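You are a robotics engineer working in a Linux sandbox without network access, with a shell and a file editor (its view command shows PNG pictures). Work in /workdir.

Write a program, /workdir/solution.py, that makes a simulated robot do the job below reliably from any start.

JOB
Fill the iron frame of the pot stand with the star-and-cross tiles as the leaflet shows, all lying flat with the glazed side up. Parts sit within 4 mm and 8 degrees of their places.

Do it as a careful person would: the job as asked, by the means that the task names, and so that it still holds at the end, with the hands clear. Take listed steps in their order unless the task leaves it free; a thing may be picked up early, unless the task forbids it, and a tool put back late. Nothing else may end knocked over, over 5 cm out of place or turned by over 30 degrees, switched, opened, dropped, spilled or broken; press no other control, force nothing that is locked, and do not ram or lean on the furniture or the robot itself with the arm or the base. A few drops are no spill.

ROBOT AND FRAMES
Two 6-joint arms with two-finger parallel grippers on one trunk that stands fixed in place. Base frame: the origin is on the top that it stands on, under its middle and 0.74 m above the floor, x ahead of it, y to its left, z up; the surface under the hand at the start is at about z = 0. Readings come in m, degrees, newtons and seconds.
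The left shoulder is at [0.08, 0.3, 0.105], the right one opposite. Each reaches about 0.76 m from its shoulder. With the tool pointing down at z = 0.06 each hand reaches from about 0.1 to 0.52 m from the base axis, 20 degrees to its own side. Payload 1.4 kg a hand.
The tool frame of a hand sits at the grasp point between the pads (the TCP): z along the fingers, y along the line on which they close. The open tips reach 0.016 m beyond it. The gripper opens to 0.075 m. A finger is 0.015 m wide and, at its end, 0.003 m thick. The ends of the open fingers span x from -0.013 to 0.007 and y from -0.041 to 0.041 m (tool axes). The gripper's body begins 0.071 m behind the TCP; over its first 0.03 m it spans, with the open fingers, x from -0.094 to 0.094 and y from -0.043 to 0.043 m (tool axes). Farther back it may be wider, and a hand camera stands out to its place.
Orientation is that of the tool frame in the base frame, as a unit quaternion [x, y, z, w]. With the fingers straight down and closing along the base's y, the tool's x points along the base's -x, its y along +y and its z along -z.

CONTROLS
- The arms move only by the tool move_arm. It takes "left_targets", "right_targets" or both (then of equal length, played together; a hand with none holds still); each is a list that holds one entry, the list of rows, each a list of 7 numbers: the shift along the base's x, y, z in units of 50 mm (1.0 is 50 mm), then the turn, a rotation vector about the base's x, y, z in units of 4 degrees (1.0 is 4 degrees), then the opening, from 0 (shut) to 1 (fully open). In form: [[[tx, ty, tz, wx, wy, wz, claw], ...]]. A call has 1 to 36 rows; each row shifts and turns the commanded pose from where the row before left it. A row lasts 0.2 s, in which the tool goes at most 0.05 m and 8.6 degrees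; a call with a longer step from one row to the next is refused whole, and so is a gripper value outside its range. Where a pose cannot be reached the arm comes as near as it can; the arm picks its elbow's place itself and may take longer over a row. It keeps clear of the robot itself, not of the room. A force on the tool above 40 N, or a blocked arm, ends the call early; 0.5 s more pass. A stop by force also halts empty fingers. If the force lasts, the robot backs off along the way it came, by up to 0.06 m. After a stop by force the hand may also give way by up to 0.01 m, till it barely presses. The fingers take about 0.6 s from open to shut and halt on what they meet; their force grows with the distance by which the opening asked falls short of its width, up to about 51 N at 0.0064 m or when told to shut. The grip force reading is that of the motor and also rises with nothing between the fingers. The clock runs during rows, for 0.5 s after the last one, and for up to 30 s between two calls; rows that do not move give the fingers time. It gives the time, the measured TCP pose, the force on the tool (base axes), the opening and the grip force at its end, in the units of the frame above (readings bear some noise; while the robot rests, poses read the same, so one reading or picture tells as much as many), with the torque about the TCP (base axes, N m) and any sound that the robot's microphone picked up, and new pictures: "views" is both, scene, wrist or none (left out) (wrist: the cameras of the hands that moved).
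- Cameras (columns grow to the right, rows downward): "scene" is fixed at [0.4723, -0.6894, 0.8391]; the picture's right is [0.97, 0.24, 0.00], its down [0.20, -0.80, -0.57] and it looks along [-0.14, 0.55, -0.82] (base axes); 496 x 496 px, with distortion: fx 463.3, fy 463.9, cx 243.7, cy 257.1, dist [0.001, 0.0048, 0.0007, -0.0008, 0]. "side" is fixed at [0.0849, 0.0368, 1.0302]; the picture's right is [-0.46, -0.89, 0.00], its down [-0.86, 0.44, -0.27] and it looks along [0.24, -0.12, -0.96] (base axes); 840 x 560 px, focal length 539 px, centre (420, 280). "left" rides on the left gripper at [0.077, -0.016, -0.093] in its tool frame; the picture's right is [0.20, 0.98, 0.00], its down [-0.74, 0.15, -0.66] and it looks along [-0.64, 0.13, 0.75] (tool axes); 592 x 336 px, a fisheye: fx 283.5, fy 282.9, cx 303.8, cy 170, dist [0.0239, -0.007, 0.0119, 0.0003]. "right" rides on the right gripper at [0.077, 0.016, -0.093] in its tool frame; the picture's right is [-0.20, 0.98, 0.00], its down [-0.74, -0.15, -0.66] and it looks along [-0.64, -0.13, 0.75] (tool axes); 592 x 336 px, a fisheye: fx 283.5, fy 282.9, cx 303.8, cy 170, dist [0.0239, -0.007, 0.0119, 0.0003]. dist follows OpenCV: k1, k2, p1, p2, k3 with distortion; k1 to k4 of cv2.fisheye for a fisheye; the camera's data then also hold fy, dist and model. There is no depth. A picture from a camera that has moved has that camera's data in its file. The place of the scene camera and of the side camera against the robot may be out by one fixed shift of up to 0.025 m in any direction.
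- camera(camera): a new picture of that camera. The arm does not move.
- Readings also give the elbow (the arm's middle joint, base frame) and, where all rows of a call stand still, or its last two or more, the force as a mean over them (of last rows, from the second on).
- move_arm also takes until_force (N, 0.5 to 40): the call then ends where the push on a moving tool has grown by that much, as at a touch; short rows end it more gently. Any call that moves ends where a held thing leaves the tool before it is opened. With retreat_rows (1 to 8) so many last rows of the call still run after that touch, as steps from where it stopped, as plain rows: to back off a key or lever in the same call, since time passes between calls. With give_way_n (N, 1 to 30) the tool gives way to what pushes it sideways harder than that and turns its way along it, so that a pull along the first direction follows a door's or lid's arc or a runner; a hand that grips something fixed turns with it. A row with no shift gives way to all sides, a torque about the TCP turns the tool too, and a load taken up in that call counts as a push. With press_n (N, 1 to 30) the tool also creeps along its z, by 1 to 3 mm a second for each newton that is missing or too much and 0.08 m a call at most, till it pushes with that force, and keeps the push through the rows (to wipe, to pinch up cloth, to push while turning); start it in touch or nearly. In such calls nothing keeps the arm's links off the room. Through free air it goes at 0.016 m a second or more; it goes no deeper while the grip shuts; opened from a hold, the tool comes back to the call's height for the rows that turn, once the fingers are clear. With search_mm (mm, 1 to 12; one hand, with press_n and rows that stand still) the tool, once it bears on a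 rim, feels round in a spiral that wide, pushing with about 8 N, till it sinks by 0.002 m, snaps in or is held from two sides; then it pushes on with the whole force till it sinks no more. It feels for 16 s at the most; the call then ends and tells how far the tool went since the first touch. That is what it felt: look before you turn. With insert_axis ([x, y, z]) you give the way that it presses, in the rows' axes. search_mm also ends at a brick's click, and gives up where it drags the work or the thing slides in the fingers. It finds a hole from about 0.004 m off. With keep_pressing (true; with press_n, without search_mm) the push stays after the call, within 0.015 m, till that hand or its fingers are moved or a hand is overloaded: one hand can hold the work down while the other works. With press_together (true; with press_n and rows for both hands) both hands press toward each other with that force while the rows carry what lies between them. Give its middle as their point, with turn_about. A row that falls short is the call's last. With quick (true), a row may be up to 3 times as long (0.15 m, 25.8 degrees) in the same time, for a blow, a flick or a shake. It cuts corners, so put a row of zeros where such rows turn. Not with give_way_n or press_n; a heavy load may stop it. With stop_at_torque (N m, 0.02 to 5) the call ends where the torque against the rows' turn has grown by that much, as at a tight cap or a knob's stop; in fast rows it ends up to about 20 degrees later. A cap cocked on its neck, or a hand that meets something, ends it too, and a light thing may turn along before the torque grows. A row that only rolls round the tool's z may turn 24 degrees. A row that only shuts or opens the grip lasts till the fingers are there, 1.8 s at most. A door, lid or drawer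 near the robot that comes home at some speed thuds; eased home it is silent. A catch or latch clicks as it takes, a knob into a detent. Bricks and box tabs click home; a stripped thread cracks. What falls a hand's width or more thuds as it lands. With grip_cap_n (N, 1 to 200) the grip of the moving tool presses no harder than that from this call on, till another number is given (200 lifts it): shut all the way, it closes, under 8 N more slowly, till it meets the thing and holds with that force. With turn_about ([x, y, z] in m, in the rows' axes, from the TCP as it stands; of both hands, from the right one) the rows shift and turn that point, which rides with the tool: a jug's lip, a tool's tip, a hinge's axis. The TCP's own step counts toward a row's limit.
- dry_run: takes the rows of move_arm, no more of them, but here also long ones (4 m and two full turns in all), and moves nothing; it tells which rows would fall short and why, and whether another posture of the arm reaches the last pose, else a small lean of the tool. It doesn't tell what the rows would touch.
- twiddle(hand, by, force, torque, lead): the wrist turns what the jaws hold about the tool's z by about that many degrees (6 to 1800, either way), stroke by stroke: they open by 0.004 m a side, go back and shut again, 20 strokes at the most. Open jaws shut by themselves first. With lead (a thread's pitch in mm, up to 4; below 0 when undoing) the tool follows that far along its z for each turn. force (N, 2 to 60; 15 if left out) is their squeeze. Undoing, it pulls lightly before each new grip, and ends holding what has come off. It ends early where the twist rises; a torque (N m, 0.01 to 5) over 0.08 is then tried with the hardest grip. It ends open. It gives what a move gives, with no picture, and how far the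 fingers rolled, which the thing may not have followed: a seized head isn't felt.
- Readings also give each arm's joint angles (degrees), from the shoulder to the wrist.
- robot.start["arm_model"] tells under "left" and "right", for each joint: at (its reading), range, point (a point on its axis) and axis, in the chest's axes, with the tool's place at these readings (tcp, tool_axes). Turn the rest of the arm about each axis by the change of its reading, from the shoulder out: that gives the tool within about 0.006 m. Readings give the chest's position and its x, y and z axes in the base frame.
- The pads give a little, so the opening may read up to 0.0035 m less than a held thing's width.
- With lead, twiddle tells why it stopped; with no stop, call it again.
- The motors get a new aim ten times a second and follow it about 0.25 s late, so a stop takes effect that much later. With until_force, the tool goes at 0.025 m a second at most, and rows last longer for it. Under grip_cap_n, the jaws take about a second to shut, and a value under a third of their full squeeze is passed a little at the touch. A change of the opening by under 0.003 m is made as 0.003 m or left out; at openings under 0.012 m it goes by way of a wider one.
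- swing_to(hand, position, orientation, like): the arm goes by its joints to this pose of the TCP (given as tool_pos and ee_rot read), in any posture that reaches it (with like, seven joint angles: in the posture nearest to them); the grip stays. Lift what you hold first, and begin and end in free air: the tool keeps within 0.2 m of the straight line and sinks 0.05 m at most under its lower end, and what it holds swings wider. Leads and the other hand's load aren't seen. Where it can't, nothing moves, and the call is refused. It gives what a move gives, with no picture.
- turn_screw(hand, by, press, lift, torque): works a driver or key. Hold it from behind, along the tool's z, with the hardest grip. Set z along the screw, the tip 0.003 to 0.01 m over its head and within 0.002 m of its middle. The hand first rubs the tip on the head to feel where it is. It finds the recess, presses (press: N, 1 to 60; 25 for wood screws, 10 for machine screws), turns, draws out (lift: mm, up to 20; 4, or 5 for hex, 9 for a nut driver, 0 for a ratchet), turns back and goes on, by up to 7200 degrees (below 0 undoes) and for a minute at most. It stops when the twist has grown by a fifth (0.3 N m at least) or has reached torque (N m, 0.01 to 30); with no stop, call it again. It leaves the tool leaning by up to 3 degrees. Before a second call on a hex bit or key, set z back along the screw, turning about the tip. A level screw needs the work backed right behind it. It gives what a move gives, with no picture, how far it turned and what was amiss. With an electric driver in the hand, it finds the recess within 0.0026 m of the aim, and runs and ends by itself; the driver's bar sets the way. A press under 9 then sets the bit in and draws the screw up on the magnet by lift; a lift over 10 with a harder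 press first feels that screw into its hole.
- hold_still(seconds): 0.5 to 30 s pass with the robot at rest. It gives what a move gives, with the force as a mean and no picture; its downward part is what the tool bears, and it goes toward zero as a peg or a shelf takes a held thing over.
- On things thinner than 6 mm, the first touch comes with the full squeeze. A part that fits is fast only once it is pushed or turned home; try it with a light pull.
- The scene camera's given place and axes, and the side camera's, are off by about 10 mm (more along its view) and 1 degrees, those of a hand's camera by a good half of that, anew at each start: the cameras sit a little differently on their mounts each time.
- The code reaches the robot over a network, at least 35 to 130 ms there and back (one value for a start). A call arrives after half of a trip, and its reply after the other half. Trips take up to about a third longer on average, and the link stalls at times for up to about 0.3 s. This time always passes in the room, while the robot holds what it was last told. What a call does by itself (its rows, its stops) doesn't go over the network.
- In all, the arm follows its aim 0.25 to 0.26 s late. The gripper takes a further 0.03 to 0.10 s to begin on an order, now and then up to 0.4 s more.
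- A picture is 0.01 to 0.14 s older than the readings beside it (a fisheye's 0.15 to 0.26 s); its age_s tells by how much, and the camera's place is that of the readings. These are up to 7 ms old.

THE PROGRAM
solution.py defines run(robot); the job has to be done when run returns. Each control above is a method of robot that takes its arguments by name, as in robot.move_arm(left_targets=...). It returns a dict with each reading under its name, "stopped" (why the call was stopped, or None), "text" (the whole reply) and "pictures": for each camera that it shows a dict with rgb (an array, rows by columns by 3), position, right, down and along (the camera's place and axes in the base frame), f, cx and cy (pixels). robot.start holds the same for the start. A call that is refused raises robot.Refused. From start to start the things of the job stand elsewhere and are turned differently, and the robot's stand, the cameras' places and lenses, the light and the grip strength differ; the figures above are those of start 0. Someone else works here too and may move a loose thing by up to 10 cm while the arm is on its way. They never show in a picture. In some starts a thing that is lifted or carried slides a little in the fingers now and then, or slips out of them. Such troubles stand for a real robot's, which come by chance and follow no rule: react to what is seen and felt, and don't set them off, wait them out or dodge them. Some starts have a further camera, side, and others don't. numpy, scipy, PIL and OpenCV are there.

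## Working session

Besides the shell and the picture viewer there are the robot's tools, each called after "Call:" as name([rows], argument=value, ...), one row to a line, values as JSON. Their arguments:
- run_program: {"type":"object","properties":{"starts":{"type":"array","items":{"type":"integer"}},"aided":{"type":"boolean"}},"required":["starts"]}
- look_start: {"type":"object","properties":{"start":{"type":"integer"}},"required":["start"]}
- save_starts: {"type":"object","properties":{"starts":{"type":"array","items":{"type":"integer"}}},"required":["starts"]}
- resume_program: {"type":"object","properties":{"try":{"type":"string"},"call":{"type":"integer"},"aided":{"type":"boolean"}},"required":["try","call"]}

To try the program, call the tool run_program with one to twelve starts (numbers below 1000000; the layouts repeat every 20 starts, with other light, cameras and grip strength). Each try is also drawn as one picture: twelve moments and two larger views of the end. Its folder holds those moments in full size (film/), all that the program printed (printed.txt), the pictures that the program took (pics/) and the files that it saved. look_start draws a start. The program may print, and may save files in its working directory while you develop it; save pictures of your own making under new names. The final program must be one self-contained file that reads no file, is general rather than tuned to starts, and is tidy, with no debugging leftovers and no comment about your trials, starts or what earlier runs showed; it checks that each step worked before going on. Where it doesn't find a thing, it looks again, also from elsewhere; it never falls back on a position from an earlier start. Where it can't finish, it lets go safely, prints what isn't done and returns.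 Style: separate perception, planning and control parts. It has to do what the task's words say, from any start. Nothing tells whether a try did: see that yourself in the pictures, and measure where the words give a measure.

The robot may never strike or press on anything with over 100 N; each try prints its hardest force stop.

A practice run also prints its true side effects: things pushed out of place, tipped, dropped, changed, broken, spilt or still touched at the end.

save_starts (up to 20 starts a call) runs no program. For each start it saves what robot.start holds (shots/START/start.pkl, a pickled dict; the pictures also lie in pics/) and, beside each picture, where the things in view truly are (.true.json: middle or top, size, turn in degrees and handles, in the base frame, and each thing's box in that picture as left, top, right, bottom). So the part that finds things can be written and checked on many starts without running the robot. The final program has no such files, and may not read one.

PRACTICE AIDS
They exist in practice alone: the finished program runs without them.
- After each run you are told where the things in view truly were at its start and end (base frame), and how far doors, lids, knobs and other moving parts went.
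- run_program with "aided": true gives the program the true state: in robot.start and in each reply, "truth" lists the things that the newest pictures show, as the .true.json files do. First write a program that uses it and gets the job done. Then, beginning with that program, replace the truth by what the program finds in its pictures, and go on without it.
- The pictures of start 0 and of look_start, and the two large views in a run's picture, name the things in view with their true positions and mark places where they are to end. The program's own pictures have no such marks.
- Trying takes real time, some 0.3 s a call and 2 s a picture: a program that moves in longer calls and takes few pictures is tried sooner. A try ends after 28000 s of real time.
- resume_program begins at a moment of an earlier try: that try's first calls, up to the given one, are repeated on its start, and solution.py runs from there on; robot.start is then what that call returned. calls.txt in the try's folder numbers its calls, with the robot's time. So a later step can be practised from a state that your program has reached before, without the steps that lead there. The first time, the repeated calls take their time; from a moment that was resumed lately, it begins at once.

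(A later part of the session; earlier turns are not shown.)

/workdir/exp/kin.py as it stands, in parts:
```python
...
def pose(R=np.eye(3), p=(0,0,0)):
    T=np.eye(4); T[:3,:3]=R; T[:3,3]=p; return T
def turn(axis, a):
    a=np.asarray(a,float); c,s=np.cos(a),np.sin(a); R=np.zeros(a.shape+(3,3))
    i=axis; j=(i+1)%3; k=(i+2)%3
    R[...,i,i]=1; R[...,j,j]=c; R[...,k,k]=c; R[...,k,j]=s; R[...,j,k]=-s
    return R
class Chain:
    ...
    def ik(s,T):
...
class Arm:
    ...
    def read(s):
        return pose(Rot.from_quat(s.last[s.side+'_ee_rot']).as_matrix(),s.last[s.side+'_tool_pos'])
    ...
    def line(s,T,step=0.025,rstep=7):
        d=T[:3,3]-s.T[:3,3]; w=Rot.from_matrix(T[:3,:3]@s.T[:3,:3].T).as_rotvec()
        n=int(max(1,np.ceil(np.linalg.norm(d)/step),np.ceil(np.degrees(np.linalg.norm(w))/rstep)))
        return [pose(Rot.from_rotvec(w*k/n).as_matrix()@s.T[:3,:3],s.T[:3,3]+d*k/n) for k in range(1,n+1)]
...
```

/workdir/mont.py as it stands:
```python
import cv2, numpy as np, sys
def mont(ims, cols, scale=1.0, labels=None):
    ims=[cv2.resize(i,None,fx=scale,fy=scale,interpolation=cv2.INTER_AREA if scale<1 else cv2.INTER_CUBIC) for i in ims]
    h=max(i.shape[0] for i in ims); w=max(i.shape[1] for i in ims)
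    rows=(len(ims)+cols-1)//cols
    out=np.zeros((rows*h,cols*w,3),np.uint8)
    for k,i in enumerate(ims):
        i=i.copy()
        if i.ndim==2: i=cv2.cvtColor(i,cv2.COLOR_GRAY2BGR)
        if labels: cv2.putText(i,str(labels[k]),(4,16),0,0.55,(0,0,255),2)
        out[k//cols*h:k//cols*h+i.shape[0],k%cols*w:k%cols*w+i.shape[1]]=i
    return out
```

```bash
cd /workdir; ls -la --time-style=full-iso runs/004*/log.pkl | cut -c25-; cat > an2.py <<'E'
exec(open('exp/kin.py').read())
np.set_printoptions(precision=2,suppress=True,linewidth=200)
for s in (2,5,6,14):
    st,L=pickle.load(open(f'runs/004_start{s}/log.pkl','rb'))
    ch=Chain(st['arm_model']['right'],np.array(st['chest position']))
    def q(r): return np.degrees(ch.ik(pose(Rot.from_quat(r['right_ee_rot']).as_matrix(),r['right_tool_pos'])))
    def qj(r): return np.degrees(ch.zero)+ch.sign*np.array(r['right_joint angles'])[ch.used]
    print('start',s)
    for tag in ('d1','d2','d3','centre'):
        E=np.array([qj(e['rep'])-np.degrees(ch.ik(e['T'])) for e in L if e['tag']==tag]); P=np.array([e['rep']['right_tool_pos']-e['T'][:3,3] for e in L if e['tag']==tag])*1000
        print(tag,'mean',E.mean(0),'sd',E.std(0),'pos',P.mean(0),P.std(0))
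    if s in(2,6):
      for i,e in enumerate(L):
        if e['tag']=='step':
            c=qj(L[i-1]['rep']); sg=np.array([1,1,-1,1,1,1]); size=np.degrees(ch.ik(e['T'])-ch.ik(L[i-1]['T']))[0]
            print('%5.2f'%size,*[((qj(L[i+k]['rep'])-c)*sg).round(1) for k in range(3)])
    for e in L:
        for t in e['rep'].get('truth',[]):
            if 'leaf' in t['name']: lf=t
    print(lf)
E
python3 an2.py
```

```text
 18163987 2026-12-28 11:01:18.706927521 +0000 runs/004_start14/log.pkl
 18164509 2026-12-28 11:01:14.678927702 +0000 runs/004_start2/log.pkl
 18163635 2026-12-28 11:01:08.942927960 +0000 runs/004_start5/log.pkl
 18163938 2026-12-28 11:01:12.674927792 +0000 runs/004_start6/log.pkl
start 2
d1 mean [ 0.05  0.11  0.44 -0.19  0.08  0.05] sd [0.13 0.59 0.46 0.36 0.06 0.24] pos [-1.65 -0.11 -2.27] [1.61 0.82 2.56]
d2 mean [ 0.12  0.33 -0.07 -0.03  0.06  0.09] sd [0.08 0.37 0.3  0.15 0.05 0.11] pos [-0.16  0.72 -1.49] [0.75 0.41 1.96]
d3 mean [ 0.22  0.43  0.05 -0.    0.15  0.13] sd [0.11 0.38 0.43 0.27 0.05 0.15] pos [-0.97  0.83 -2.44] [1.48 0.91 2.11]
centre mean [ 0.19  0.22  0.04 -0.07  0.11 -0.  ] sd [0.14 0.13 0.46 0.27 0.12 0.16] pos [-0.51  0.81 -1.39] [1.39 0.47 1.26]
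 0.30 [ 0.  0. -0.  0.  0.  0.] [ 0.  0. -0.  0.  0.  0.] [ 0.  0. -0.  0.  0.  0.]
-0.30 [-0.1  0.  -0.   0.   0.   0. ] [-0.1  0.  -0.   0.   0.   0. ] [ 0.  0. -0.  0.  0.  0.]
 0.50 [0.2 0.  0.1 0.1 0.1 0. ] [0.2 0.  0.1 0.1 0.1 0. ] [ 0.2  0.  -0.   0.   0.   0. ]
-0.50 [-0.1  0.  -0.1 -0.1  0.   0. ] [-0.2 -0.1 -0.1 -0.2  0.  -0.1] [ 0.1  0.  -0.  -0.1  0.   0. ]
 0.60 [0.3 0.1 0.1 0.1 0.1 0. ] [0.3 0.1 0.1 0.1 0.1 0. ] [0.1 0.1 0.1 0.1 0.1 0. ]
-0.60 [-0.2  0.  -0.   0.  -0.2 -0.1] [-0.3  0.  -0.1  0.  -0.4 -0.1] [ 0.   0.  -0.1  0.  -0.2 -0.1]
 0.70 [0.2 0.1 0.1 0.1 0.2 0.2] [0.3 0.1 0.1 0.2 0.2 0.2] [0.1 0.  0.1 0.1 0.1 0.2]
-0.70 [-0.1  0.  -0.   0.  -0.3 -0.4] [-0.1  0.  -0.4 -0.2 -0.3 -0.4] [ 0.1  0.  -0.3 -0.2 -0.2 -0.3]
 0.80 [ 0.3  0.  -0.   0.1  0.2  0.1] [ 0.4  0.  -0.   0.1  0.3  0.2] [ 0.2  0.  -0.1  0.   0.2  0.2]
-0.80 [-0.2  0.  -0.4 -0.4 -0.2  0. ] [-0.3  0.  -0.5 -0.5 -0.2 -0.1] [-0.2  0.  -0.5 -0.4 -0.2 -0.1]
 1.00 [0.4 0.1 0.1 0.3 0.3 0.3] [0.6 0.1 0.2 0.6 0.5 0.4] [0.4 0.  0.1 0.5 0.4 0.3]
-1.00 [-0.7 -0.1 -0.1 -0.5 -0.5 -0.5] [-0.8 -0.2 -0.3 -0.7 -0.7 -1. ] [-0.5 -0.2 -0.2 -0.6 -0.6 -0.9]
 1.50 [1.  0.1 0.2 0.8 0.6 0.6] [1.2 0.1 0.4 1.1 0.8 0.9] [0.8 0.  0.3 0.9 0.6 0.7]
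-1.50 [-1.2 -0.5 -0.7 -0.6 -0.9 -0.7] [-1.3 -0.6 -0.7 -0.8 -1.3 -1.2] [-0.9 -0.6 -0.6 -0.7 -1.1 -1.1]
{'name': 'pot stand leaflet', 'centre': [0.648, -0.215, 0.133], 'size': [0.42, 0.193, 0.265], 'yaw': -92.0, 'tilt': 0, 'foot_top_z': [0.0, 0.265]}
start 5
d1 mean [ 0.05 -0.12  0.4  -0.01 -0.03 -0.01] sd [0.15 0.54 0.46 0.26 0.11 0.24] pos [-1.6   0.02 -0.75] [1.83 0.9  2.37]
d2 mean [-0.09  0.09  0.24  0.04  0.09 -0.06] sd [0.05 0.37 0.29 0.12 0.03 0.08] pos [-1.12 -1.02 -1.2 ] [0.88 0.43 1.8 ]
d3 mean [ 0.1   0.12  0.21  0.05  0.2  -0.07] sd [0.11 0.39 0.46 0.23 0.   0.21] pos [-1.2  -0.32 -1.32] [1.61 0.67 2.19]
centre mean [ 0.11  0.11 -0.23  0.25  0.2  -0.27] sd [0.08 0.08 0.17 0.1  0.17 0.18] pos [ 0.09 -0.24  0.52] [0.5  0.39 0.45]
{'name': 'pot stand leaflet', 'centre': [0.647, -0.146, 0.133], 'size': [0.42, 0.193, 0.265], 'yaw': -91.0, 'tilt': 0, 'foot_top_z': [0.0, 0.265]}
start 6
d1 mean [-0.03  0.15  0.15  0.1   0.11 -0.03] sd [0.12 0.53 0.36 0.28 0.09 0.24] pos [-1.05 -0.55 -1.43] [1.39 0.64 2.25]
d2 mean [-0.02  0.35 -0.02  0.07  0.02 -0.03] sd [0.07 0.3  0.2  0.13 0.04 0.1 ] pos [-0.2  -0.2  -1.69] [0.58 0.24 1.26]
d3 mean [ 0.1   0.5  -0.18  0.08  0.18 -0.06] sd [0.09 0.35 0.34 0.17 0.06 0.21] pos [ 0.36  0.05 -2.01] [1.37 0.53 1.56]
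centre mean [ 0.28  0.51 -0.45  0.21  0.07 -0.1 ] sd [0.07 0.15 0.18 0.14 0.13 0.16] pos [ 0.87  1.39 -0.87] [0.46 0.45 0.69]
 0.30 [ 0.1  0.  -0.   0.   0.   0.1] [ 0.1  0.  -0.   0.   0.   0.1] [ 0.1  0.  -0.   0.   0.   0.1]
-0.30 [-0.2  0.  -0.  -0.1  0.  -0.1] [-0.2  0.  -0.  -0.1  0.  -0.1] [-0.1  0.  -0.  -0.1 -0.1 -0.1]
 0.50 [ 0.2  0.  -0.   0.2  0.   0.1] [ 0.2  0.  -0.   0.2  0.   0.1] [ 0.   0.  -0.   0.1  0.   0.1]
-0.50 [-0.2  0.  -0.   0.  -0.2  0. ] [-0.3 -0.1 -0.  -0.2 -0.4  0. ] [-0.2  0.  -0.  -0.1 -0.3  0. ]
 0.60 [ 0.2  0.  -0.   0.   0.   0.1] [0.2 0.  0.1 0.  0.  0.1] [0.1 0.  0.1 0.  0.  0.1]
-0.60 [-0.3 -0.1 -0.1 -0.2 -0.2  0. ] [-0.4 -0.1 -0.2 -0.3 -0.3  0. ] [-0.2  0.  -0.2 -0.2 -0.2  0. ]
 0.70 [ 0.2  0.  -0.   0.   0.2  0.1] [ 0.2  0.  -0.   0.   0.2  0.1] [ 0.   0.  -0.   0.   0.1  0.1]
-0.70 [-0.3 -0.1 -0.   0.  -0.2 -0.1] [-0.4 -0.1 -0.   0.  -0.3 -0.1] [-0.2  0.  -0.   0.  -0.3 -0.1]
 0.80 [0.3 0.1 0.1 0.2 0.3 0. ] [0.4 0.1 0.1 0.3 0.4 0.2] [0.1 0.1 0.1 0.2 0.3 0.1]
-0.80 [-0.6  0.  -0.1 -0.3 -0.3 -0.2] [-0.6  0.  -0.2 -0.5 -0.5 -0.3] [-0.3  0.  -0.2 -0.5 -0.3 -0.2]
 1.00 [0.6 0.1 0.2 0.5 0.3 0.2] [0.6 0.1 0.3 0.6 0.3 0.3] [0.3 0.1 0.3 0.5 0.3 0.3]
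-1.00 [-0.7  0.  -0.3 -0.5 -0.4 -0.3] [-0.7  0.  -0.3 -0.7 -0.5 -0.5] [-0.4  0.  -0.3 -0.6 -0.4 -0.4]
 1.50 [1.2 0.6 0.8 0.9 0.8 0.7] [1.4 0.7 0.9 1.2 1.2 1. ] [0.4 0.7 0.9 0.8 0.8 0.9]
-1.50 [-1.  -0.9 -1.  -0.9 -0.8 -1. ] [-1.  -1.  -1.1 -1.1 -1.  -1.3] [-0.5 -1.  -1.1 -1.  -0.8 -1.1]
{'name': 'pot stand leaflet', 'centre': [0.653, -0.209, 0.133], 'size': [0.42, 0.193, 0.265], 'yaw': -90.0, 'tilt': 0, 'foot_top_z': [0.0, 0.265]}
start 14
d1 mean [-0.03  0.17  0.42 -0.11  0.06 -0.01] sd [0.16 0.52 0.31 0.27 0.1  0.25] pos [-1.66 -0.64 -2.11] [1.13 0.74 2.28]
d2 mean [-0.02  0.17 -0.    0.03  0.16 -0.06] sd [0.11 0.33 0.33 0.12 0.05 0.15] pos [-0.17 -0.57 -0.72] [1.29 0.45 1.35]
d3 mean [-0.04  0.28 -0.14  0.19  0.35 -0.18] sd [0.15 0.33 0.33 0.16 0.05 0.22] pos [ 0.11 -1.27 -0.53] [1.54 0.59 1.4 ]
centre mean [-0.    0.33 -0.48  0.21  0.35 -0.42] sd [0.13 0.17 0.22 0.15 0.15 0.17] pos [ 1.6  -0.89  0.47] [0.64 0.37 0.68]
{'name': 'pot stand leaflet', 'centre': [0.597, -0.22, 0.133], 'size': [0.42, 0.193, 0.265], 'yaw': -90.0, 'tilt': 0, 'foot_top_z': [0.0, 0.265]}
```

```bash
cd /workdir; python3 -c "
from mont import *
import pickle
st,L=pickle.load(open('runs/004_start5/log.pkl','rb'))
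g=[e for e in L if e['tag']=='grip']
print([e['rep']['right_gripper_width'] for e in g])
out=[]
for e in (g[0],g[2],g[3]):
    im=e['rep']['pictures']['right']['rgb'][100:336,100:540,::-1]
    im=(255*(im/255.)**0.55).astype(np.uint8)
    im=cv2.resize(im,None,fx=2,fy=2,interpolation=cv2.INTER_CUBIC)
    for x in range(100,540,50): cv2.putText(im,str(x),((x-100)*2,12),0,0.4,(0,0,255)); cv2.line(im,((x-100)*2,0),((x-100)*2,20),(0,0,255))
    for y in range(100,336,50): cv2.putText(im,str(y),(0,(y-100)*2),0,0.4,(0,0,255)); cv2.line(im,(0,(y-100)*2),(20,(y-100)*2),(0,0,255))
    out.append(im)
im=g[0]['rep']['pictures']['right']['rgb'][...,::-1]; im=(255*(im/255.)**0.55).astype(np.uint8)
t=np.hstack([cv2.resize(im[135:194,195:250],None,fx=8,fy=8,interpolation=cv2.INTER_CUBIC),cv2.resize(im[110:169,360:415],None,fx=8,fy=8,interpolation=cv2.INTER_CUBIC)])
cv2.imwrite('v/a.png',mont(out+[t],2))
"
```

```text
[0.075, 0.05, 0.025, 0.0, 0.075]
```

View /workdir/v/a.png

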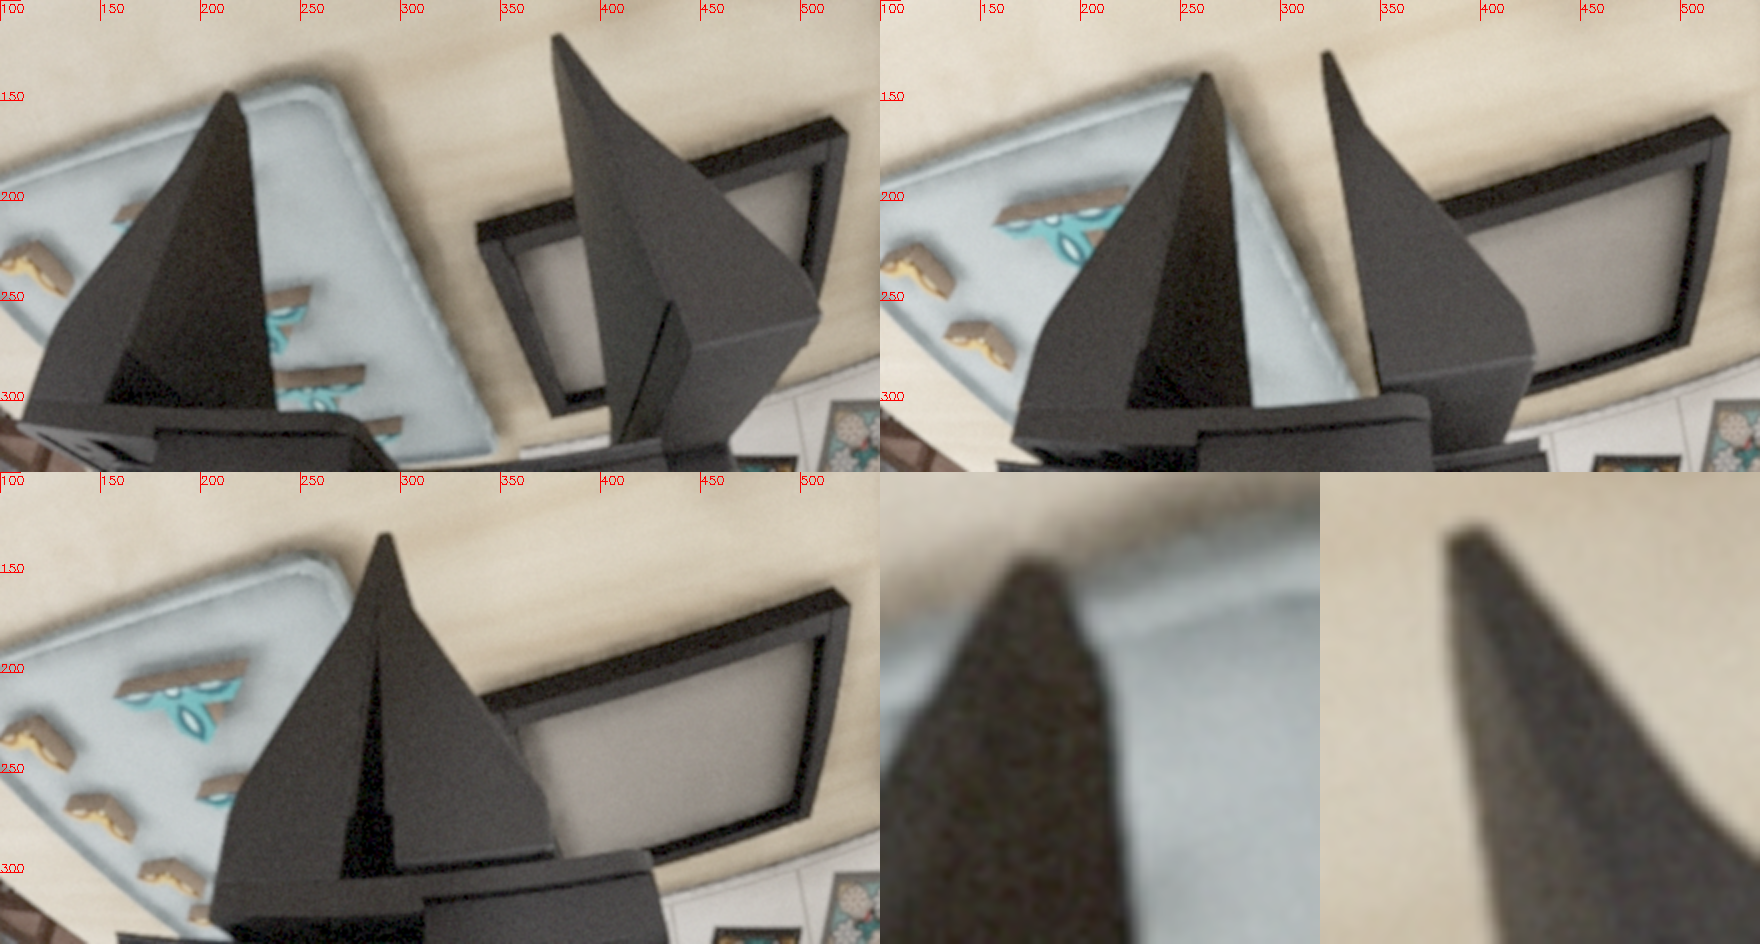

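```bash
cd /workdir; cat > exp/per.py <<'E'
import cv2
from scipy.optimize import least_squares
def twist(v):
    return pose(Rot.from_rotvec(v[3:]).as_matrix(), v[:3])
def untwist(T):
    return np.r_[T[:3,3], Rot.from_matrix(T[:3,:3]).as_rotvec()]
inv=np.linalg.inv
def apply(T,P): return P@T[:3,:3].T+T[:3,3]
class View:
    def __init__(s,pic,T=None):
        s.rgb=pic['rgb'].astype(np.float32); s.grey=s.rgb.mean(2)
        s.f=np.array([pic['f'],pic.get('fy',pic['f'])]); s.c=np.array([pic['cx'],pic['cy']]); s.k=np.array(pic['dist'])
        s.T=T if T is not None else pose(Rot.from_matrix(np.c_[pic['right'],pic['down'],pic['along']]).as_matrix(),pic['position'])
        s.free=np.zeros(s.grey.shape,np.float32); s.free[2:-2,2:-2]=1
    def pix(s,P):
        r=np.hypot(P[...,0],P[...,1])+1e-12; t=np.arctan2(r,P[...,2]); u=t*t; k=s.k
        return P[...,:2]*(t*(1+u*(k[0]+u*(k[1]+u*(k[2]+u*k[3]))))/r)[...,None]*s.f+s.c
    def ray(s,uv):
        d=(np.asarray(uv,float)-s.c)/s.f; td=np.linalg.norm(d,axis=-1)+1e-12; t=td.copy(); k=s.k
        for _ in range(8): u=t*t; t=td/(1+u*(k[0]+u*(k[1]+u*(k[2]+u*k[3]))))
        return np.concatenate([d*(np.sin(t)/td)[...,None],np.cos(t)[...,None]],-1)
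def sample(img,uv,interp=cv2.INTER_LINEAR):
    return cv2.remap(img,np.ascontiguousarray(uv,np.float32),None,interp)
PITCH=0.072; INSET=0.0006; GRID=0.0005
def inset(P,d):
    e=np.roll(P,-1,0)-P; e/=np.linalg.norm(e,axis=1)[:,None]; n=np.c_[-e[:,1],e[:,0]]; m=np.roll(n,1,0)
    return P+d*(n+m)/(1+(n*m).sum(1))[:,None]
def outline(kind,ins=INSET):
    R=PITCH/2; a=R/np.sqrt(2); b=R-a
    q=np.array([[R,0],[a,b],[a,a] if kind=='star' else [b,b],[b,a]])
    full=np.concatenate([q@turn(2,k*np.pi/2)[:2,:2].T for k in range(4)])
    P={'edge':full[:9],'corner':np.r_[full[:5],[[0,0]]]}.get(kind,full)
    return inset(P,ins)
# pattern parameters in mm: disc, eye disc, petal(r0,r1,w), eye petal(r0,r1,w), bud(r0,r1,w), power
PAT={'star':[5.2,2.7,7,31.5,4.5,12,26,2,17,23,1.2,1.0],'cross':[5.2,2.7,7,32,6,12.5,26.5,2,0,0,0,1.0]}
def pattern(kind,X,Y,par=None):
    par=par if par is not None else PAT['star' if kind=='star' else 'cross']
    n=8 if kind=='star' else 4; r=np.hypot(X,Y)*1000; th=np.arctan2(Y,X); w=2*np.pi/n
    def petal(r0,r1,hw,ph=0):
        t=(th+ph+w/2)%w-w/2; u=r*np.cos(t); v=np.abs(r*np.sin(t)); s=(u-r0)/(r1-r0)
        return np.where((s>0)&(s<1),hw*np.abs(np.sin(np.pi*s))**par[11]-v,-1)
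    A=np.maximum(par[0]-r,petal(*par[2:5]))
    if kind=='star': A=np.maximum(A,petal(*par[8:11],w/2))
    B=np.maximum(par[1]-r,petal(*par[5:8]))
    return A,B
class Model:
    def __init__(s,kind,par=None,ins=INSET):
        s.kind=kind; s.outline=outline(kind,ins); up=4
        lo=np.floor(s.outline.min(0)/GRID)-8; hi=np.ceil(s.outline.max(0)/GRID)+8
        xs,ys=[np.arange(a,b+1)*GRID for a,b in zip(lo,hi)]
        fine=[(v[:,None]+(np.arange(up)-(up-1)/2)*GRID/up).ravel() for v in (xs,ys)]
        X,Y=np.meshgrid(*fine); h=GRID/up
        D=poly_dist(s.outline,np.stack([X,Y],-1))
        A,B=pattern(kind,X,Y,par); soft=lambda d:np.clip(d/h+.5,0,1)
        I=soft(D); A=soft(A/1000); B=soft(B/1000)
        lay=np.stack([I*(1-A),I*(A-B),I*B,1-I],-1).astype(np.float32)
        s.layers=cv2.resize(lay,(len(xs),len(ys)),interpolation=cv2.INTER_AREA)
        X,Y=np.meshgrid(xs,ys); s.pts=np.stack([X,Y,0*X],-1); s.depth=poly_dist(s.outline,s.pts[...,:2])
        s.middle=s.pts[s.depth>0].mean(0)
def poly_dist(P,Q):
    best=np.full(Q.shape[:-1],np.inf); inside=np.zeros(Q.shape[:-1],bool)
    for a,b in zip(P,np.roll(P,-1,0)):
        e=b-a; dx=Q[...,0]-a[0]; dy=Q[...,1]-a[1]; t=np.clip((dx*e[0]+dy*e[1])/(e@e),0,1)
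        best=np.minimum(best,np.hypot(dx-t*e[0],dy-t*e[1]))
        inside^=((dy>=0)!=(dy>=e[1]))&((dx*e[1]-dy*e[0])*e[1]<0)
    return np.where(inside,best,-best)
def blur(a,s): return cv2.GaussianBlur(a,(0,0),s) if s>0.05 else a
def fit_tile(view,m,T0,sigma,levels=(0.0018,0.0009,0.0),iters=4,soft=0.8,full=False):
    T=T0.copy(); prior=np.diag(1/np.array(sigma)**2); C=inv(view.T)
    for lev in levels:
        M=C@T; J=(view.pix(apply(M,m.middle+np.eye(3)[:2]*GRID))-view.pix(apply(M,m.middle))).T
        cov=soft**2*inv(J.T@J+1e-3*np.eye(2))+np.eye(2)*((lev/GRID)**2+0.02)
        k=int(min(3*np.sqrt(cov.trace()),20))+1; g=np.stack(np.meshgrid(np.arange(-k,k+1),np.arange(-k,k+1)),-1)
        ker=np.exp(-.5*np.einsum('...i,ij,...j',g,inv(cov),g)).astype(np.float32); ker/=ker.sum()
        W=cv2.filter2D(m.layers,-1,ker,borderType=cv2.BORDER_REPLICATE); Wy,Wx=np.gradient(W,GRID,axis=(0,1))
        width=np.sqrt(cov.trace()/2); step=max(1,int(width)); sub=np.zeros(m.depth.shape,bool); sub[::step,::step]=True
        ring=((m.depth<-0.0006)&(m.depth>-0.0025)).astype(np.float32); ringb=blur(ring,3)+1e-6
        for it in range(iters):
            M=C@T; uv=view.pix(apply(M,m.pts)); raw=sample(view.rgb,uv); free=blur(sample(view.free,uv),lev/GRID)
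            I=blur(raw,lev/GRID); sel=sub&(m.depth>-0.0006)&(free>0.9)
            if sel.sum()<60: return None
            out=(blur(raw*ring[...,None],3)/ringb[...,None])[sel]
            P=m.pts[sel]; d=(P-m.middle)[:,:2]/0.03
            basis=np.c_[np.ones(len(d)),d,d**2,d[:,0]*d[:,1]]
            w=W[sel]; A=(w[:,:3,None]*basis[:,None]).reshape(len(d),-1); y=I[sel]-w[:,3:]*out
            wt=1/(1+6*w[:,3])
            ridge=np.diag(np.tile([1e-3,.3,.3,1,1,1],3))
            for _ in range(2):
                AtA=inv((A.T*wt)@A+ridge); coef=AtA@((A.T*wt)@y); res=y-A@coef; e2=(res**2).mean(1); s2=np.median(e2)+1
                wt=1/(1+6*w[:,3])/(1+e2/(6*s2))
            col=np.concatenate([np.einsum('nb,lbc->nlc',basis,coef.reshape(3,6,3)),out[:,None]],1)
            gx=np.einsum('nl,nlc->nc',Wx[sel],col); gy=np.einsum('nl,nlc->nc',Wy[sel],col)
            ray=P-inv(M)[:3,3]; G=np.stack([gx,gy,-(gx*ray[:,:1]+gy*ray[:,1:2])/ray[:,2:]],-1)
            Jc=-np.concatenate([G,np.cross(P[:,None],G)],-1)
            AtA=inv((A.T*wt)@A+ridge); Jf=Jc.reshape(len(d),-1); Jc=(Jf-A@(AtA@((A.T*wt)@Jf))).reshape(-1,6)
            ww=np.repeat(wt,3)/(s2*3*12*(width/step)**2)
            H=(Jc.T*ww)@Jc; grad=(Jc.T*ww)@res.ravel()
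            dx=np.linalg.solve(H+prior,grad-prior@untwist(inv(T0)@T)); T=T@twist(dx)
            if np.abs(dx[:3]).max()<3e-5 and np.abs(dx[3:]).max()<1e-3: break
    ins=w[:,3]<.2; B=basis[ins]; flat=I[sel][ins]-B@np.linalg.lstsq(B,I[sel][ins],rcond=None)[0]
    score=1-e2[ins].mean()/(flat**2).mean()
    r=dict(T=T,H=H,g=grad-H@dx,score=score,col=coef.reshape(3,6,3)[:,0],seen=sel.sum()/(sub&(m.depth>-0.0006)).sum(),rms=np.sqrt(s2),px=np.sqrt(abs(np.linalg.det(J)))/GRID/1000)
    if full: r.update(raw=raw,res=res,wt=wt,sel=sel)
    return r
def find_edges(view,A,B,reach,img=None):
    """A points, B points a bit further along the edge (camera frame); bright side on the left in the picture."""
    uv=view.pix(A); t=view.pix(B)-uv; t/=np.linalg.norm(t,axis=1)[:,None]+1e-12; n=np.c_[t[:,1],-t[:,0]]
    st=np.arange(-reach-2,reach+2.01,0.5); at=uv[:,None]+st[None,:,None]*n[:,None]
    prof=sum(sample(view.grey if img is None else img,at+k*t[:,None]) for k in (-1,0,1))/3
    prof=cv2.GaussianBlur(prof,(7,1),1.0)
    g=prof[:,2:]-prof[:,:-2]; rel=g/(prof[:,:-2]+25)
    j=rel[:,3:-3].argmax(1)+3; i=np.arange(len(uv))
    for _ in range(3): j=np.clip(j+(g[i,j+1]>g[i,j])*1-(g[i,j-1]>np.maximum(g[i,j],g[i,j+1]))*1,2,g.shape[1]-3)
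    a,b,c=g[i,j-1],g[i,j],g[i,j+1]; off=st[j+1]+0.5*np.clip((c-a)/(2*np.maximum(2*b-a-c,1e-6)),-1,1)
    hit=uv+off[:,None]*n; ok=sample(view.free,hit[None])[0]>0.99
    return hit,n,b*ok,prof[i,np.maximum(j-4,0)]
def flat(x,y,z,yaw): return pose(turn(2,yaw),(x,y,z))
def truth_pose(t):
    k=t['name'].split()[1]; k='frame' if 'frame' in t['name'] else k
    T=flat(*t['centre'][:2],t['foot_top_z'][1] if k!='frame' else 0,np.radians(t['yaw']))
    if k in('edge','corner'): o=outline(k); T=T@pose(p=np.r_[-(o.min(0)+o.max(0))/2,0])
    return k,T
HALF=0.0845; RIM=0.018; INNER=0.0725; FLOOR=0.006
def frame_points(eye,half=HALF,inner=INNER,rim=RIM,floor=FLOOR,far=False):
    A=[];B=[];K=[]
    for k in range(4):
        R=turn(2,k*np.pi/2); e=R.T@eye
        for kind,x,z,sg,L in ((0 if e[0]>half else 1,half,0 if e[0]>half else rim,-1,half),(2 if e[0]>inner else 3,inner,rim if e[0]>inner else floor,1,inner-0.012)):
            if kind==3 and not far: continue
            y=np.linspace(-L+.003,L-.003,40); P=np.c_[0*y+x,y,0*y+z]
            A.append(P@R.T); B.append((P+[0,sg*1e-3,0])@R.T); K+=[kind]*40
    return np.concatenate(A),np.concatenate(B),np.array(K)
def fit_frame(view,T0,sigma,reaches=(24,14,8,4,2,2)):
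    T=T0.copy(); C=inv(view.T); prior=np.diag(1/np.array(sigma)**2)
    for reach in reaches:
        A,B,K=frame_points(inv(C@T)[:3,3]); hit,n,g,dark=find_edges(view,apply(C@T,A),apply(C@T,B),reach)
        ok=(g>6)&(dark<70)
        if reach>8: ok&=K<2
        if ok.sum()<15: return None
        A,hit,n,K=A[ok],hit[ok],n[ok],K[ok]
        for it in range(5):
            f=lambda v:((hit-view.pix(apply(C@T@twist(v),A)))*n).sum(1)
            r=f(np.zeros(6)); J=np.stack([(r-f(e*1e-5))/1e-5 for e in np.eye(6)],1)
            sc=max(0.25,reach/(3+2*it)); w=1/(1+(r/sc)**2)**2/(4*sc**2)
            H=(J.T*w)@J; gr=(J.T*w)@r; dx=np.linalg.solve(H+prior,gr-prior@untwist(inv(T0)@T)); T=T@twist(dx)
    return dict(T=T,H=H,g=gr-H@dx,n=(np.abs(r)<.7).sum(),hit=hit,nn=n,r=r,K=K,A=A)
E
cat > dev.py <<'E'
exec(open('/workdir/exp/kin.py').read()); exec(open('/workdir/exp/per.py').read())
from mont import mont
np.set_printoptions(precision=2,suppress=True,linewidth=200)
def loadviews(path,side='right'):
    st,L=pickle.load(open(path,'rb')); out=[]
    for i,e in enumerate(L):
        if side in e['rep']['pictures'] and not e.get('cam'):
            v=View(e['rep']['pictures'][side]); v.i=i; v.tag=e['tag']; v.rep=e['rep']; v.open=e['rep'][side+'_gripper_width']
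            v.tool=pose(Rot.from_quat(e['rep'][side+'_ee_rot']).as_matrix(),e['rep'][side+'_tool_pos']); out.append(v)
    return st,out
def draw(im,uv,col=(0,0,255),sc=1,closed=True):
    cv2.polylines(im,[np.round(((uv+.5)*sc-.5)*16).astype(np.int32)],closed,col,1,cv2.LINE_AA,4)
def big(v,sc=1): return cv2.resize(np.clip(v.rgb,0,255).astype(np.uint8)[...,::-1],None,fx=sc,fy=sc,interpolation=cv2.INTER_CUBIC)
def dense(P,n=6): return np.concatenate([np.linspace(a,b,n,endpoint=False) for a,b in zip(P,np.roll(P,-1,0))])
def o3(o,z=0): return np.c_[o,np.full(len(o),z)]
E
cat > t1.py <<'E'
from dev import *
ims=[]
for s in (2,5,14):
  st,V=loadviews(f'runs/004_start{s}/log.pkl')
  for v in [V[k] for k in (0,13,14,17,18,22)]:
    im=big(v)
    for t in v.rep['truth']:
        k,T=truth_pose(t)
        if k=='frame': P=o3(np.array([[1,1],[-1,1],[-1,-1],[1,-1]])*HALF,RIM)
        elif k in('edge','corner','star','cross'): P=o3(outline(k))
        else: continue
        draw(im,v.pix(apply(inv(v.T)@T,dense(P))))
    ims.append(im)
cv2.imwrite('v/a.png',mont(ims[:12],3))
E
python3 t1.py
```

```text
(no output)
```

View /workdir/v/a.png

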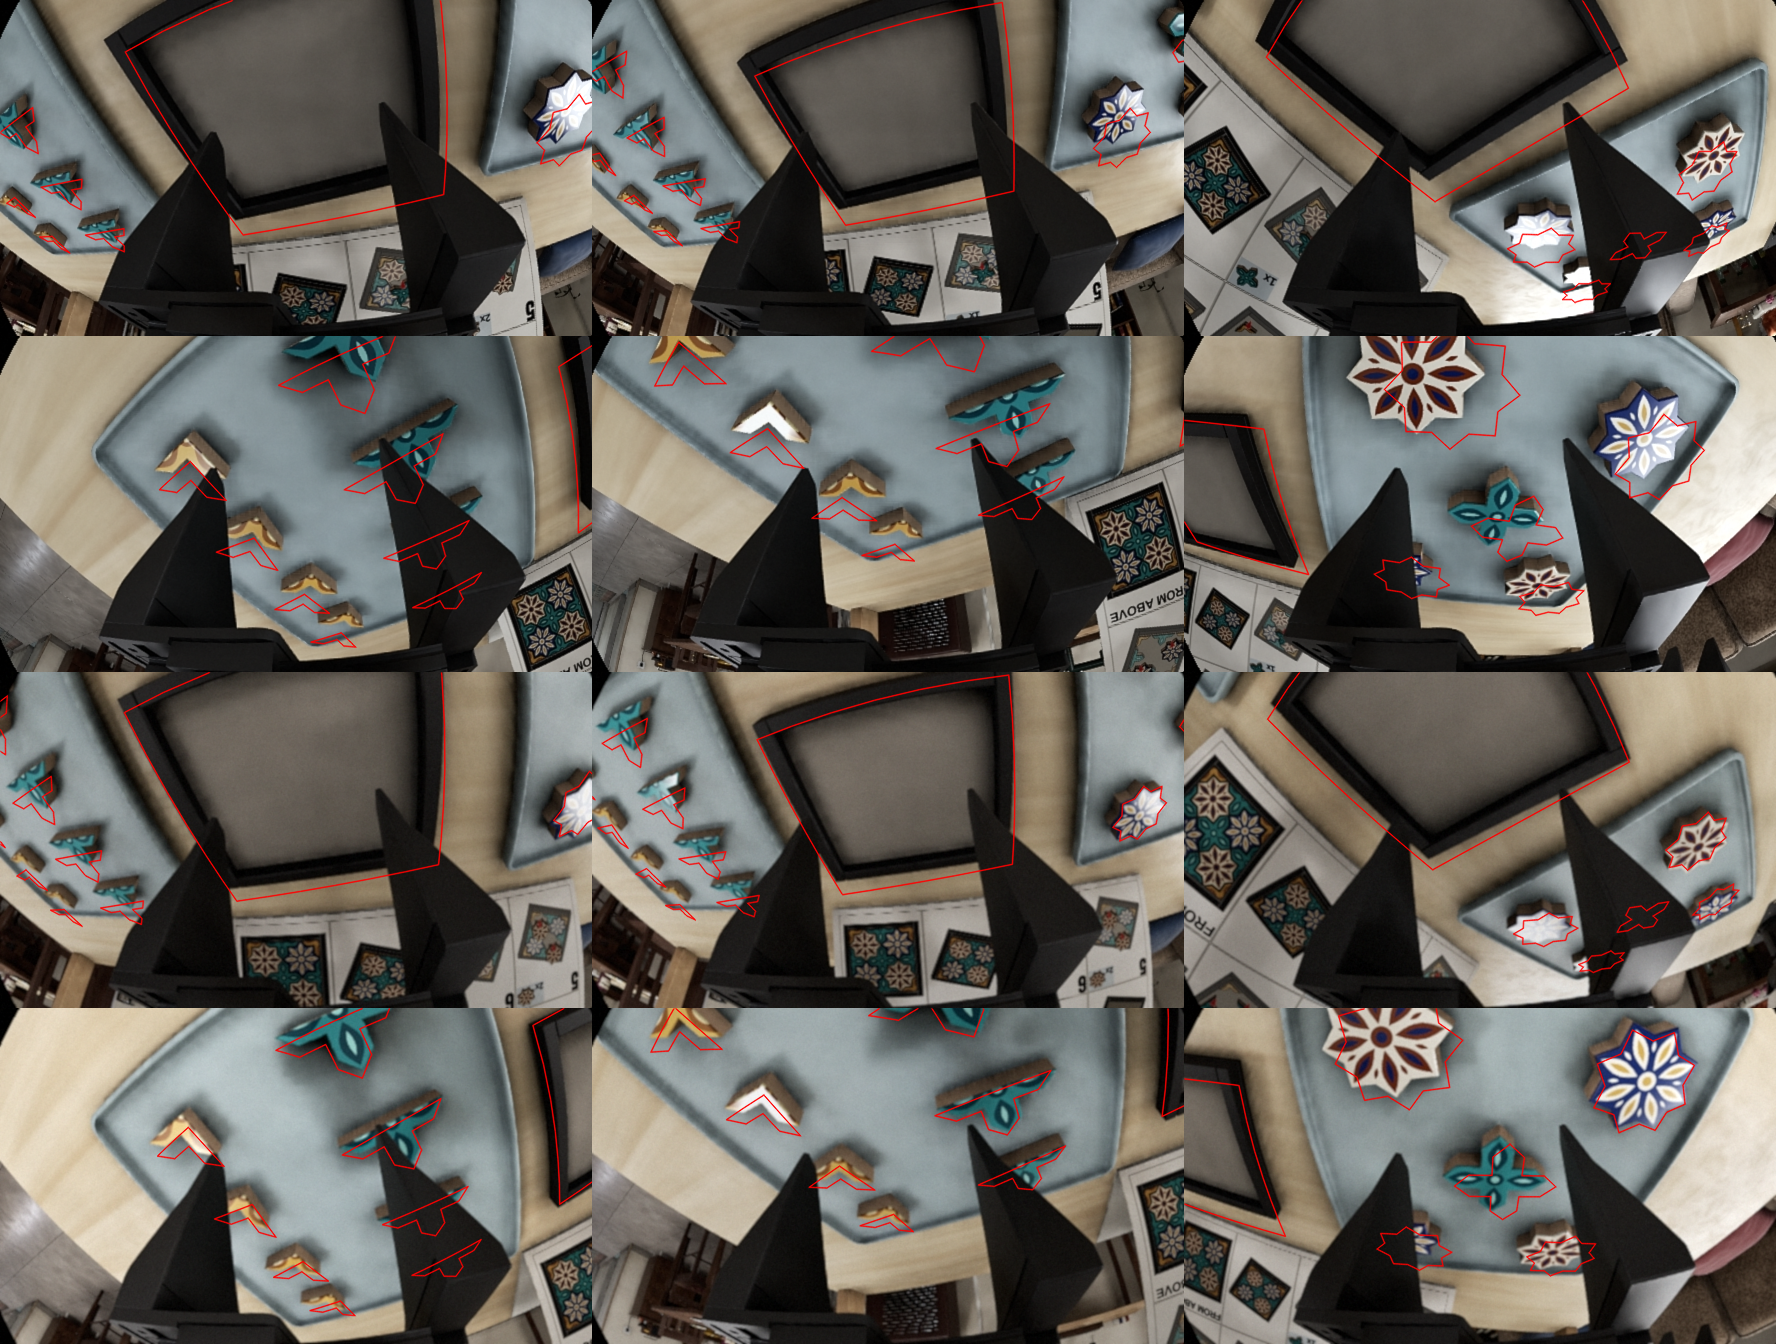

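```bash
cd /workdir; cat > fing.py <<'E'
from dev import *
def nominal(side):
    rv={'right':[-29.55,-36.25,96.82],'left':[-34.36,-27.98,74.72]}[side]
    return pose(Rot.from_rotvec(rv,degrees=True).as_matrix(),[0.077,0.016 if side=='right' else -0.016,-0.093])
if __name__=='__main__':
    st,V=loadviews('runs/004_start5/log.pkl'); g=[v for v in V if v.tag=='grip']
    X=nominal('right'); print(X)
    Rt=g[0].tool; print(inv(Rt)@g[0].T)
    s=pickle.load(open('shots/3/start.pkl','rb')); print(inv(pose(Rot.from_quat(s['left_ee_rot']).as_matrix(),s['left_tool_pos']))@View(s['pictures']['left']).T); print(nominal('left'))
    obs={'tipin':[(0,1,376.5,118),(0,-1,217,145.5),(2,1,321,126),(2,-1,265,136)],'tipout':[(0,1,381,116.5),(0,-1,211.5,145.5),(2,1,326,125),(2,-1,260,136)],
     'kink':[(0,1,407,152),(0,-1,190,181),(2,1,342,162),(2,-1,240,180)],'sh':[(0,1,502,239),(0,-1,128,262),(2,1,420,254),(2,-1,183,262)],'far':[(0,-1,222.5,160),(2,-1,272,152)],'sh2':[(0,1,510,257),(2,1,427,277)]}
    keys=list(obs)
    def res(x):
        Xc=X@twist(x[:6]); r=[x[:3]/0.003,x[3:6]/0.005]
        for i,k in enumerate(keys):
            P=x[6+3*i:9+3*i]
            for vi,sg,u,w in obs[k]: r.append(g[vi].pix(apply(inv(Xc),np.array([P[0],sg*(P[1]+g[vi].open/2),P[2]])))-[u,w])
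        r.append([(x[8]-0.016)/1e-4])
        return np.concatenate(r)
    o=least_squares(res,np.r_[np.zeros(6),np.tile([0,0,0.],len(keys))]); print(o.x[:6]*1000,o.fun.round(1))
    for i,k in enumerate(keys): print(k,o.x[6+3*i:9+3*i]*1000)
E
python3 fing.py
```

```text
[[-0.2  -0.74 -0.64  0.08]
 [ 0.98 -0.15 -0.13  0.02]
 [-0.   -0.66  0.75 -0.09]
 [ 0.    0.    0.    1.  ]]
[[-0.2  -0.74 -0.64  0.08]
 [ 0.98 -0.15 -0.14  0.02]
 [ 0.   -0.66  0.75 -0.09]
 [ 0.    0.    0.    1.  ]]
[[ 0.2  -0.74 -0.64  0.08]
 [ 0.98  0.15  0.13 -0.02]
 [-0.   -0.66  0.75 -0.09]
 [ 0.    0.    0.    1.  ]]
[[ 0.2  -0.74 -0.64  0.08]
 [ 0.98  0.15  0.13 -0.02]
 [-0.   -0.66  0.75 -0.09]
 [ 0.    0.    0.    1.  ]]
[  4.96  -3.93   2.95  -4.87 -19.03 -20.6 ] [ 1.7 -1.3  1.  -1.  -3.8 -4.1  1.6  0.7 -0.4 -1.4  0.1  0.7  1.6 -0.7  2.1  0.8 -0.2 -1.1 -0.7  0.3  1.2 -0.5  1.6  1.3 -1.3  2.3  0.2  0.2  2.5 -4.2 -6.6 -3.2  0.4  4.1  1.2 -4.  -4.9  5.8 -0.
 -0.1  0.   0.1  0.3  1.2 -0.2 -1.1 -0.1]
tipin [10.95 -0.16 15.99]
tipout [12.16  1.82 14.67]
kink [ 9.65  6.98 -8.17]
sh [  3.03  27.63 -45.04]
far [ 3.27 -0.89 13.24]
sh2 [  8.32  26.02 -56.24]
```

```bash
cd /workdir; cat > t2.py <<'E'
from dev import *
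M={k:Model(k) for k in ('star','cross','edge','corner')}
COL={'cream':[(225,220,212),(110,45,30),(25,25,100)],'blue':[(25,28,95),(225,225,222),(185,150,70)],'teal':[(45,125,130),(12,58,72),(150,195,200)],'yellow':[(200,155,60),(115,62,28),(230,220,195)]}
def feat(I):
    s=I.mean(-1)+25
    return np.stack([(I[...,0]-I[...,1])/s,(I[...,0]/2+I[...,1]/2-I[...,2])/s*.8,np.log(s)*.5],-1).astype(np.float32)
def roughmask(v):
    m=cv2.blur(v.rgb.max(2),(5,5))<48; m[:105]=0
    m=cv2.morphologyEx(m.astype(np.uint8),cv2.MORPH_OPEN,np.ones((7,7),np.uint8))
    n,lab=cv2.connectedComponents(m); keep=np.isin(lab,np.unique(lab[325,200:400]))&(lab>0)
    v.free[cv2.dilate(keep.astype(np.uint8),np.ones((15,15),np.uint8))>0]=0
def search(v,m,col,T,rad=0.04):
    tp=feat(blur((m.layers@np.array(col+[(125,140,148)],np.float32)),1.5))[::2,::2]; n=int(rad*1000); p0=m.pts[0,0]
    X,Y=np.meshgrid(np.arange(-n,tp.shape[1]+n)*.001+p0[0],np.arange(-n,tp.shape[0]+n)*.001+p0[1]); best=(-1,None)
    for yaw in np.radians([-8,-4,0,4,8]):
        T1=T@pose(turn(2,yaw)); I=feat(blur(sample(v.rgb,v.pix(apply(inv(v.T)@T1,np.stack([X,Y,0*X],-1)))),.7))
        r=cv2.matchTemplate(I,tp,cv2.TM_CCOEFF_NORMED); _,mx,_,loc=cv2.minMaxLoc(r)
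        if mx>best[0]: best=(mx,T1@pose(p=[(loc[0]-n)*.001,(loc[1]-n)*.001,0]))
    return best
if __name__=='__main__':
  out=[]
  for path in ['runs/003_start1/log.pkl']+[f'runs/004_start{s}/log.pkl' for s in (2,5,6,14)]:
    st,V=loadviews(path)
    for v in V:
        roughmask(v)
        for t in v.rep['truth']:
            k,T=truth_pose(t)
            if k not in M or np.linalg.norm((inv(v.T)@T)[:3,3])>0.21: continue
            c=t['name'].split()[0]; mx,T1=search(v,M[k],COL[c],T)
            if mx<0.5: continue
            t0=time.time(); f=fit_tile(v,M[k],T1,[.01,.01,.01,.06,.06,.1],full=True)
            if f is None: continue
            print(path[5:16],v.i,c,k,'ncc %.2f sc %.2f seen %.2f rms %.1f px %.1f t %.2f'%(mx,f['score'],f['seen'],f['rms'],f['px'],time.time()-t0),np.sqrt(np.diag(inv(f['H']+1e-3*np.eye(6))))*[1e3,1e3,1e3,57,57,57]) if len(out)%6==0 else 0
            v2=View(v.rep['pictures']['right']); v2.free=v.free.astype(np.uint8); 
            if f['score']>.6 and f['seen']>.8 and f['px']>1.3: out.append((path,v.i,c,k,f['T'],f['raw'],f['px']))
  pickle.dump(out,open('v/fits.pkl','wb')); ims=[]
  for c,k in (('cream','star'),('blue','star'),('teal','cross'),('teal','edge'),('yellow','corner')):
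    R=[o[5] for o in out if o[2:4]==(c,k)]; print(c,k,len(R))
    im=cv2.resize(np.median(R,0).astype(np.uint8)[...,::-1],None,fx=4,fy=4,interpolation=cv2.INTER_CUBIC)
    lay=cv2.resize(M[k].layers,None,fx=4,fy=4,interpolation=cv2.INTER_CUBIC).argmax(-1).astype(np.uint8)
    e=cv2.Canny(lay*60,10,20)>0; e[::2]=0; im[e]=(0,255,0); ims.append(im)
  cv2.imwrite('v/a.png',mont(ims,3))
E
python3 t2.py
```

```text
003_start1/ 185 teal cross ncc 0.54 sc 0.96 seen 0.44 rms 3.8 px 1.2 t 0.08 [0.14 0.4  0.41 0.29 0.17 0.12]
003_start1/ 188 teal cross ncc 0.89 sc 0.95 seen 1.00 rms 4.0 px 1.7 t 0.11 [0.01 0.09 0.16 0.16 0.09 0.03]
003_start1/ 197 teal edge ncc 0.84 sc 0.93 seen 1.00 rms 4.1 px 1.2 t 0.07 [0.29 0.39 0.45 0.24 0.25 0.19]
003_start1/ 197 yellow corner ncc 0.88 sc 0.90 seen 1.00 rms 5.6 px 2.0 t 0.05 [0.13 0.19 0.62 0.73 0.62 0.29]
004_start2/ 102 teal edge ncc 0.84 sc 0.92 seen 1.00 rms 3.6 px 1.2 t 0.08 [0.3  0.3  0.5  0.27 0.3  0.16]
004_start2/ 105 teal cross ncc 0.80 sc 0.95 seen 1.00 rms 4.2 px 1.2 t 0.14 [0.08 0.28 0.27 0.15 0.09 0.06]
004_start2/ 106 teal cross ncc 0.73 sc 0.96 seen 0.96 rms 3.6 px 1.6 t 0.10 [0.06 0.07 0.1  0.08 0.08 0.05]
004_start5/ 101 yellow corner ncc 0.54 sc 0.97 seen 0.83 rms 3.1 px 1.6 t 0.05 [0.65 0.2  0.76 0.64 0.51 0.24]
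004_start6/ 99 teal edge ncc 0.83 sc 0.95 seen 1.00 rms 4.4 px 1.3 t 0.08 [0.15 0.25 0.5  0.33 0.34 0.16]
004_start6/ 100 teal edge ncc 0.61 sc 0.92 seen 0.84 rms 3.9 px 1.9 t 0.08 [0.04 0.05 0.54 0.93 0.91 0.11]
004_start6/ 102 teal edge ncc 0.89 sc 0.94 seen 1.00 rms 4.4 px 1.2 t 0.09 [0.31 0.28 0.54 0.3  0.33 0.16]
004_start6/ 104 cream star ncc 0.61 sc 0.96 seen 0.99 rms 6.5 px 1.5 t 0.14 [0.01 0.04 0.11 0.12 0.12 0.03]
004_start14 100 teal edge ncc 0.65 sc 0.70 seen 1.00 rms 8.1 px 1.5 t 0.09 [0.12 0.53 1.22 0.99 0.87 0.32]
004_start14 102 teal edge ncc 0.86 sc 0.96 seen 1.00 rms 3.3 px 1.3 t 0.07 [0.24 0.18 0.4  0.22 0.25 0.11]
cream star 2
blue star 1
teal cross 5
teal edge 20
yellow corner 14
```

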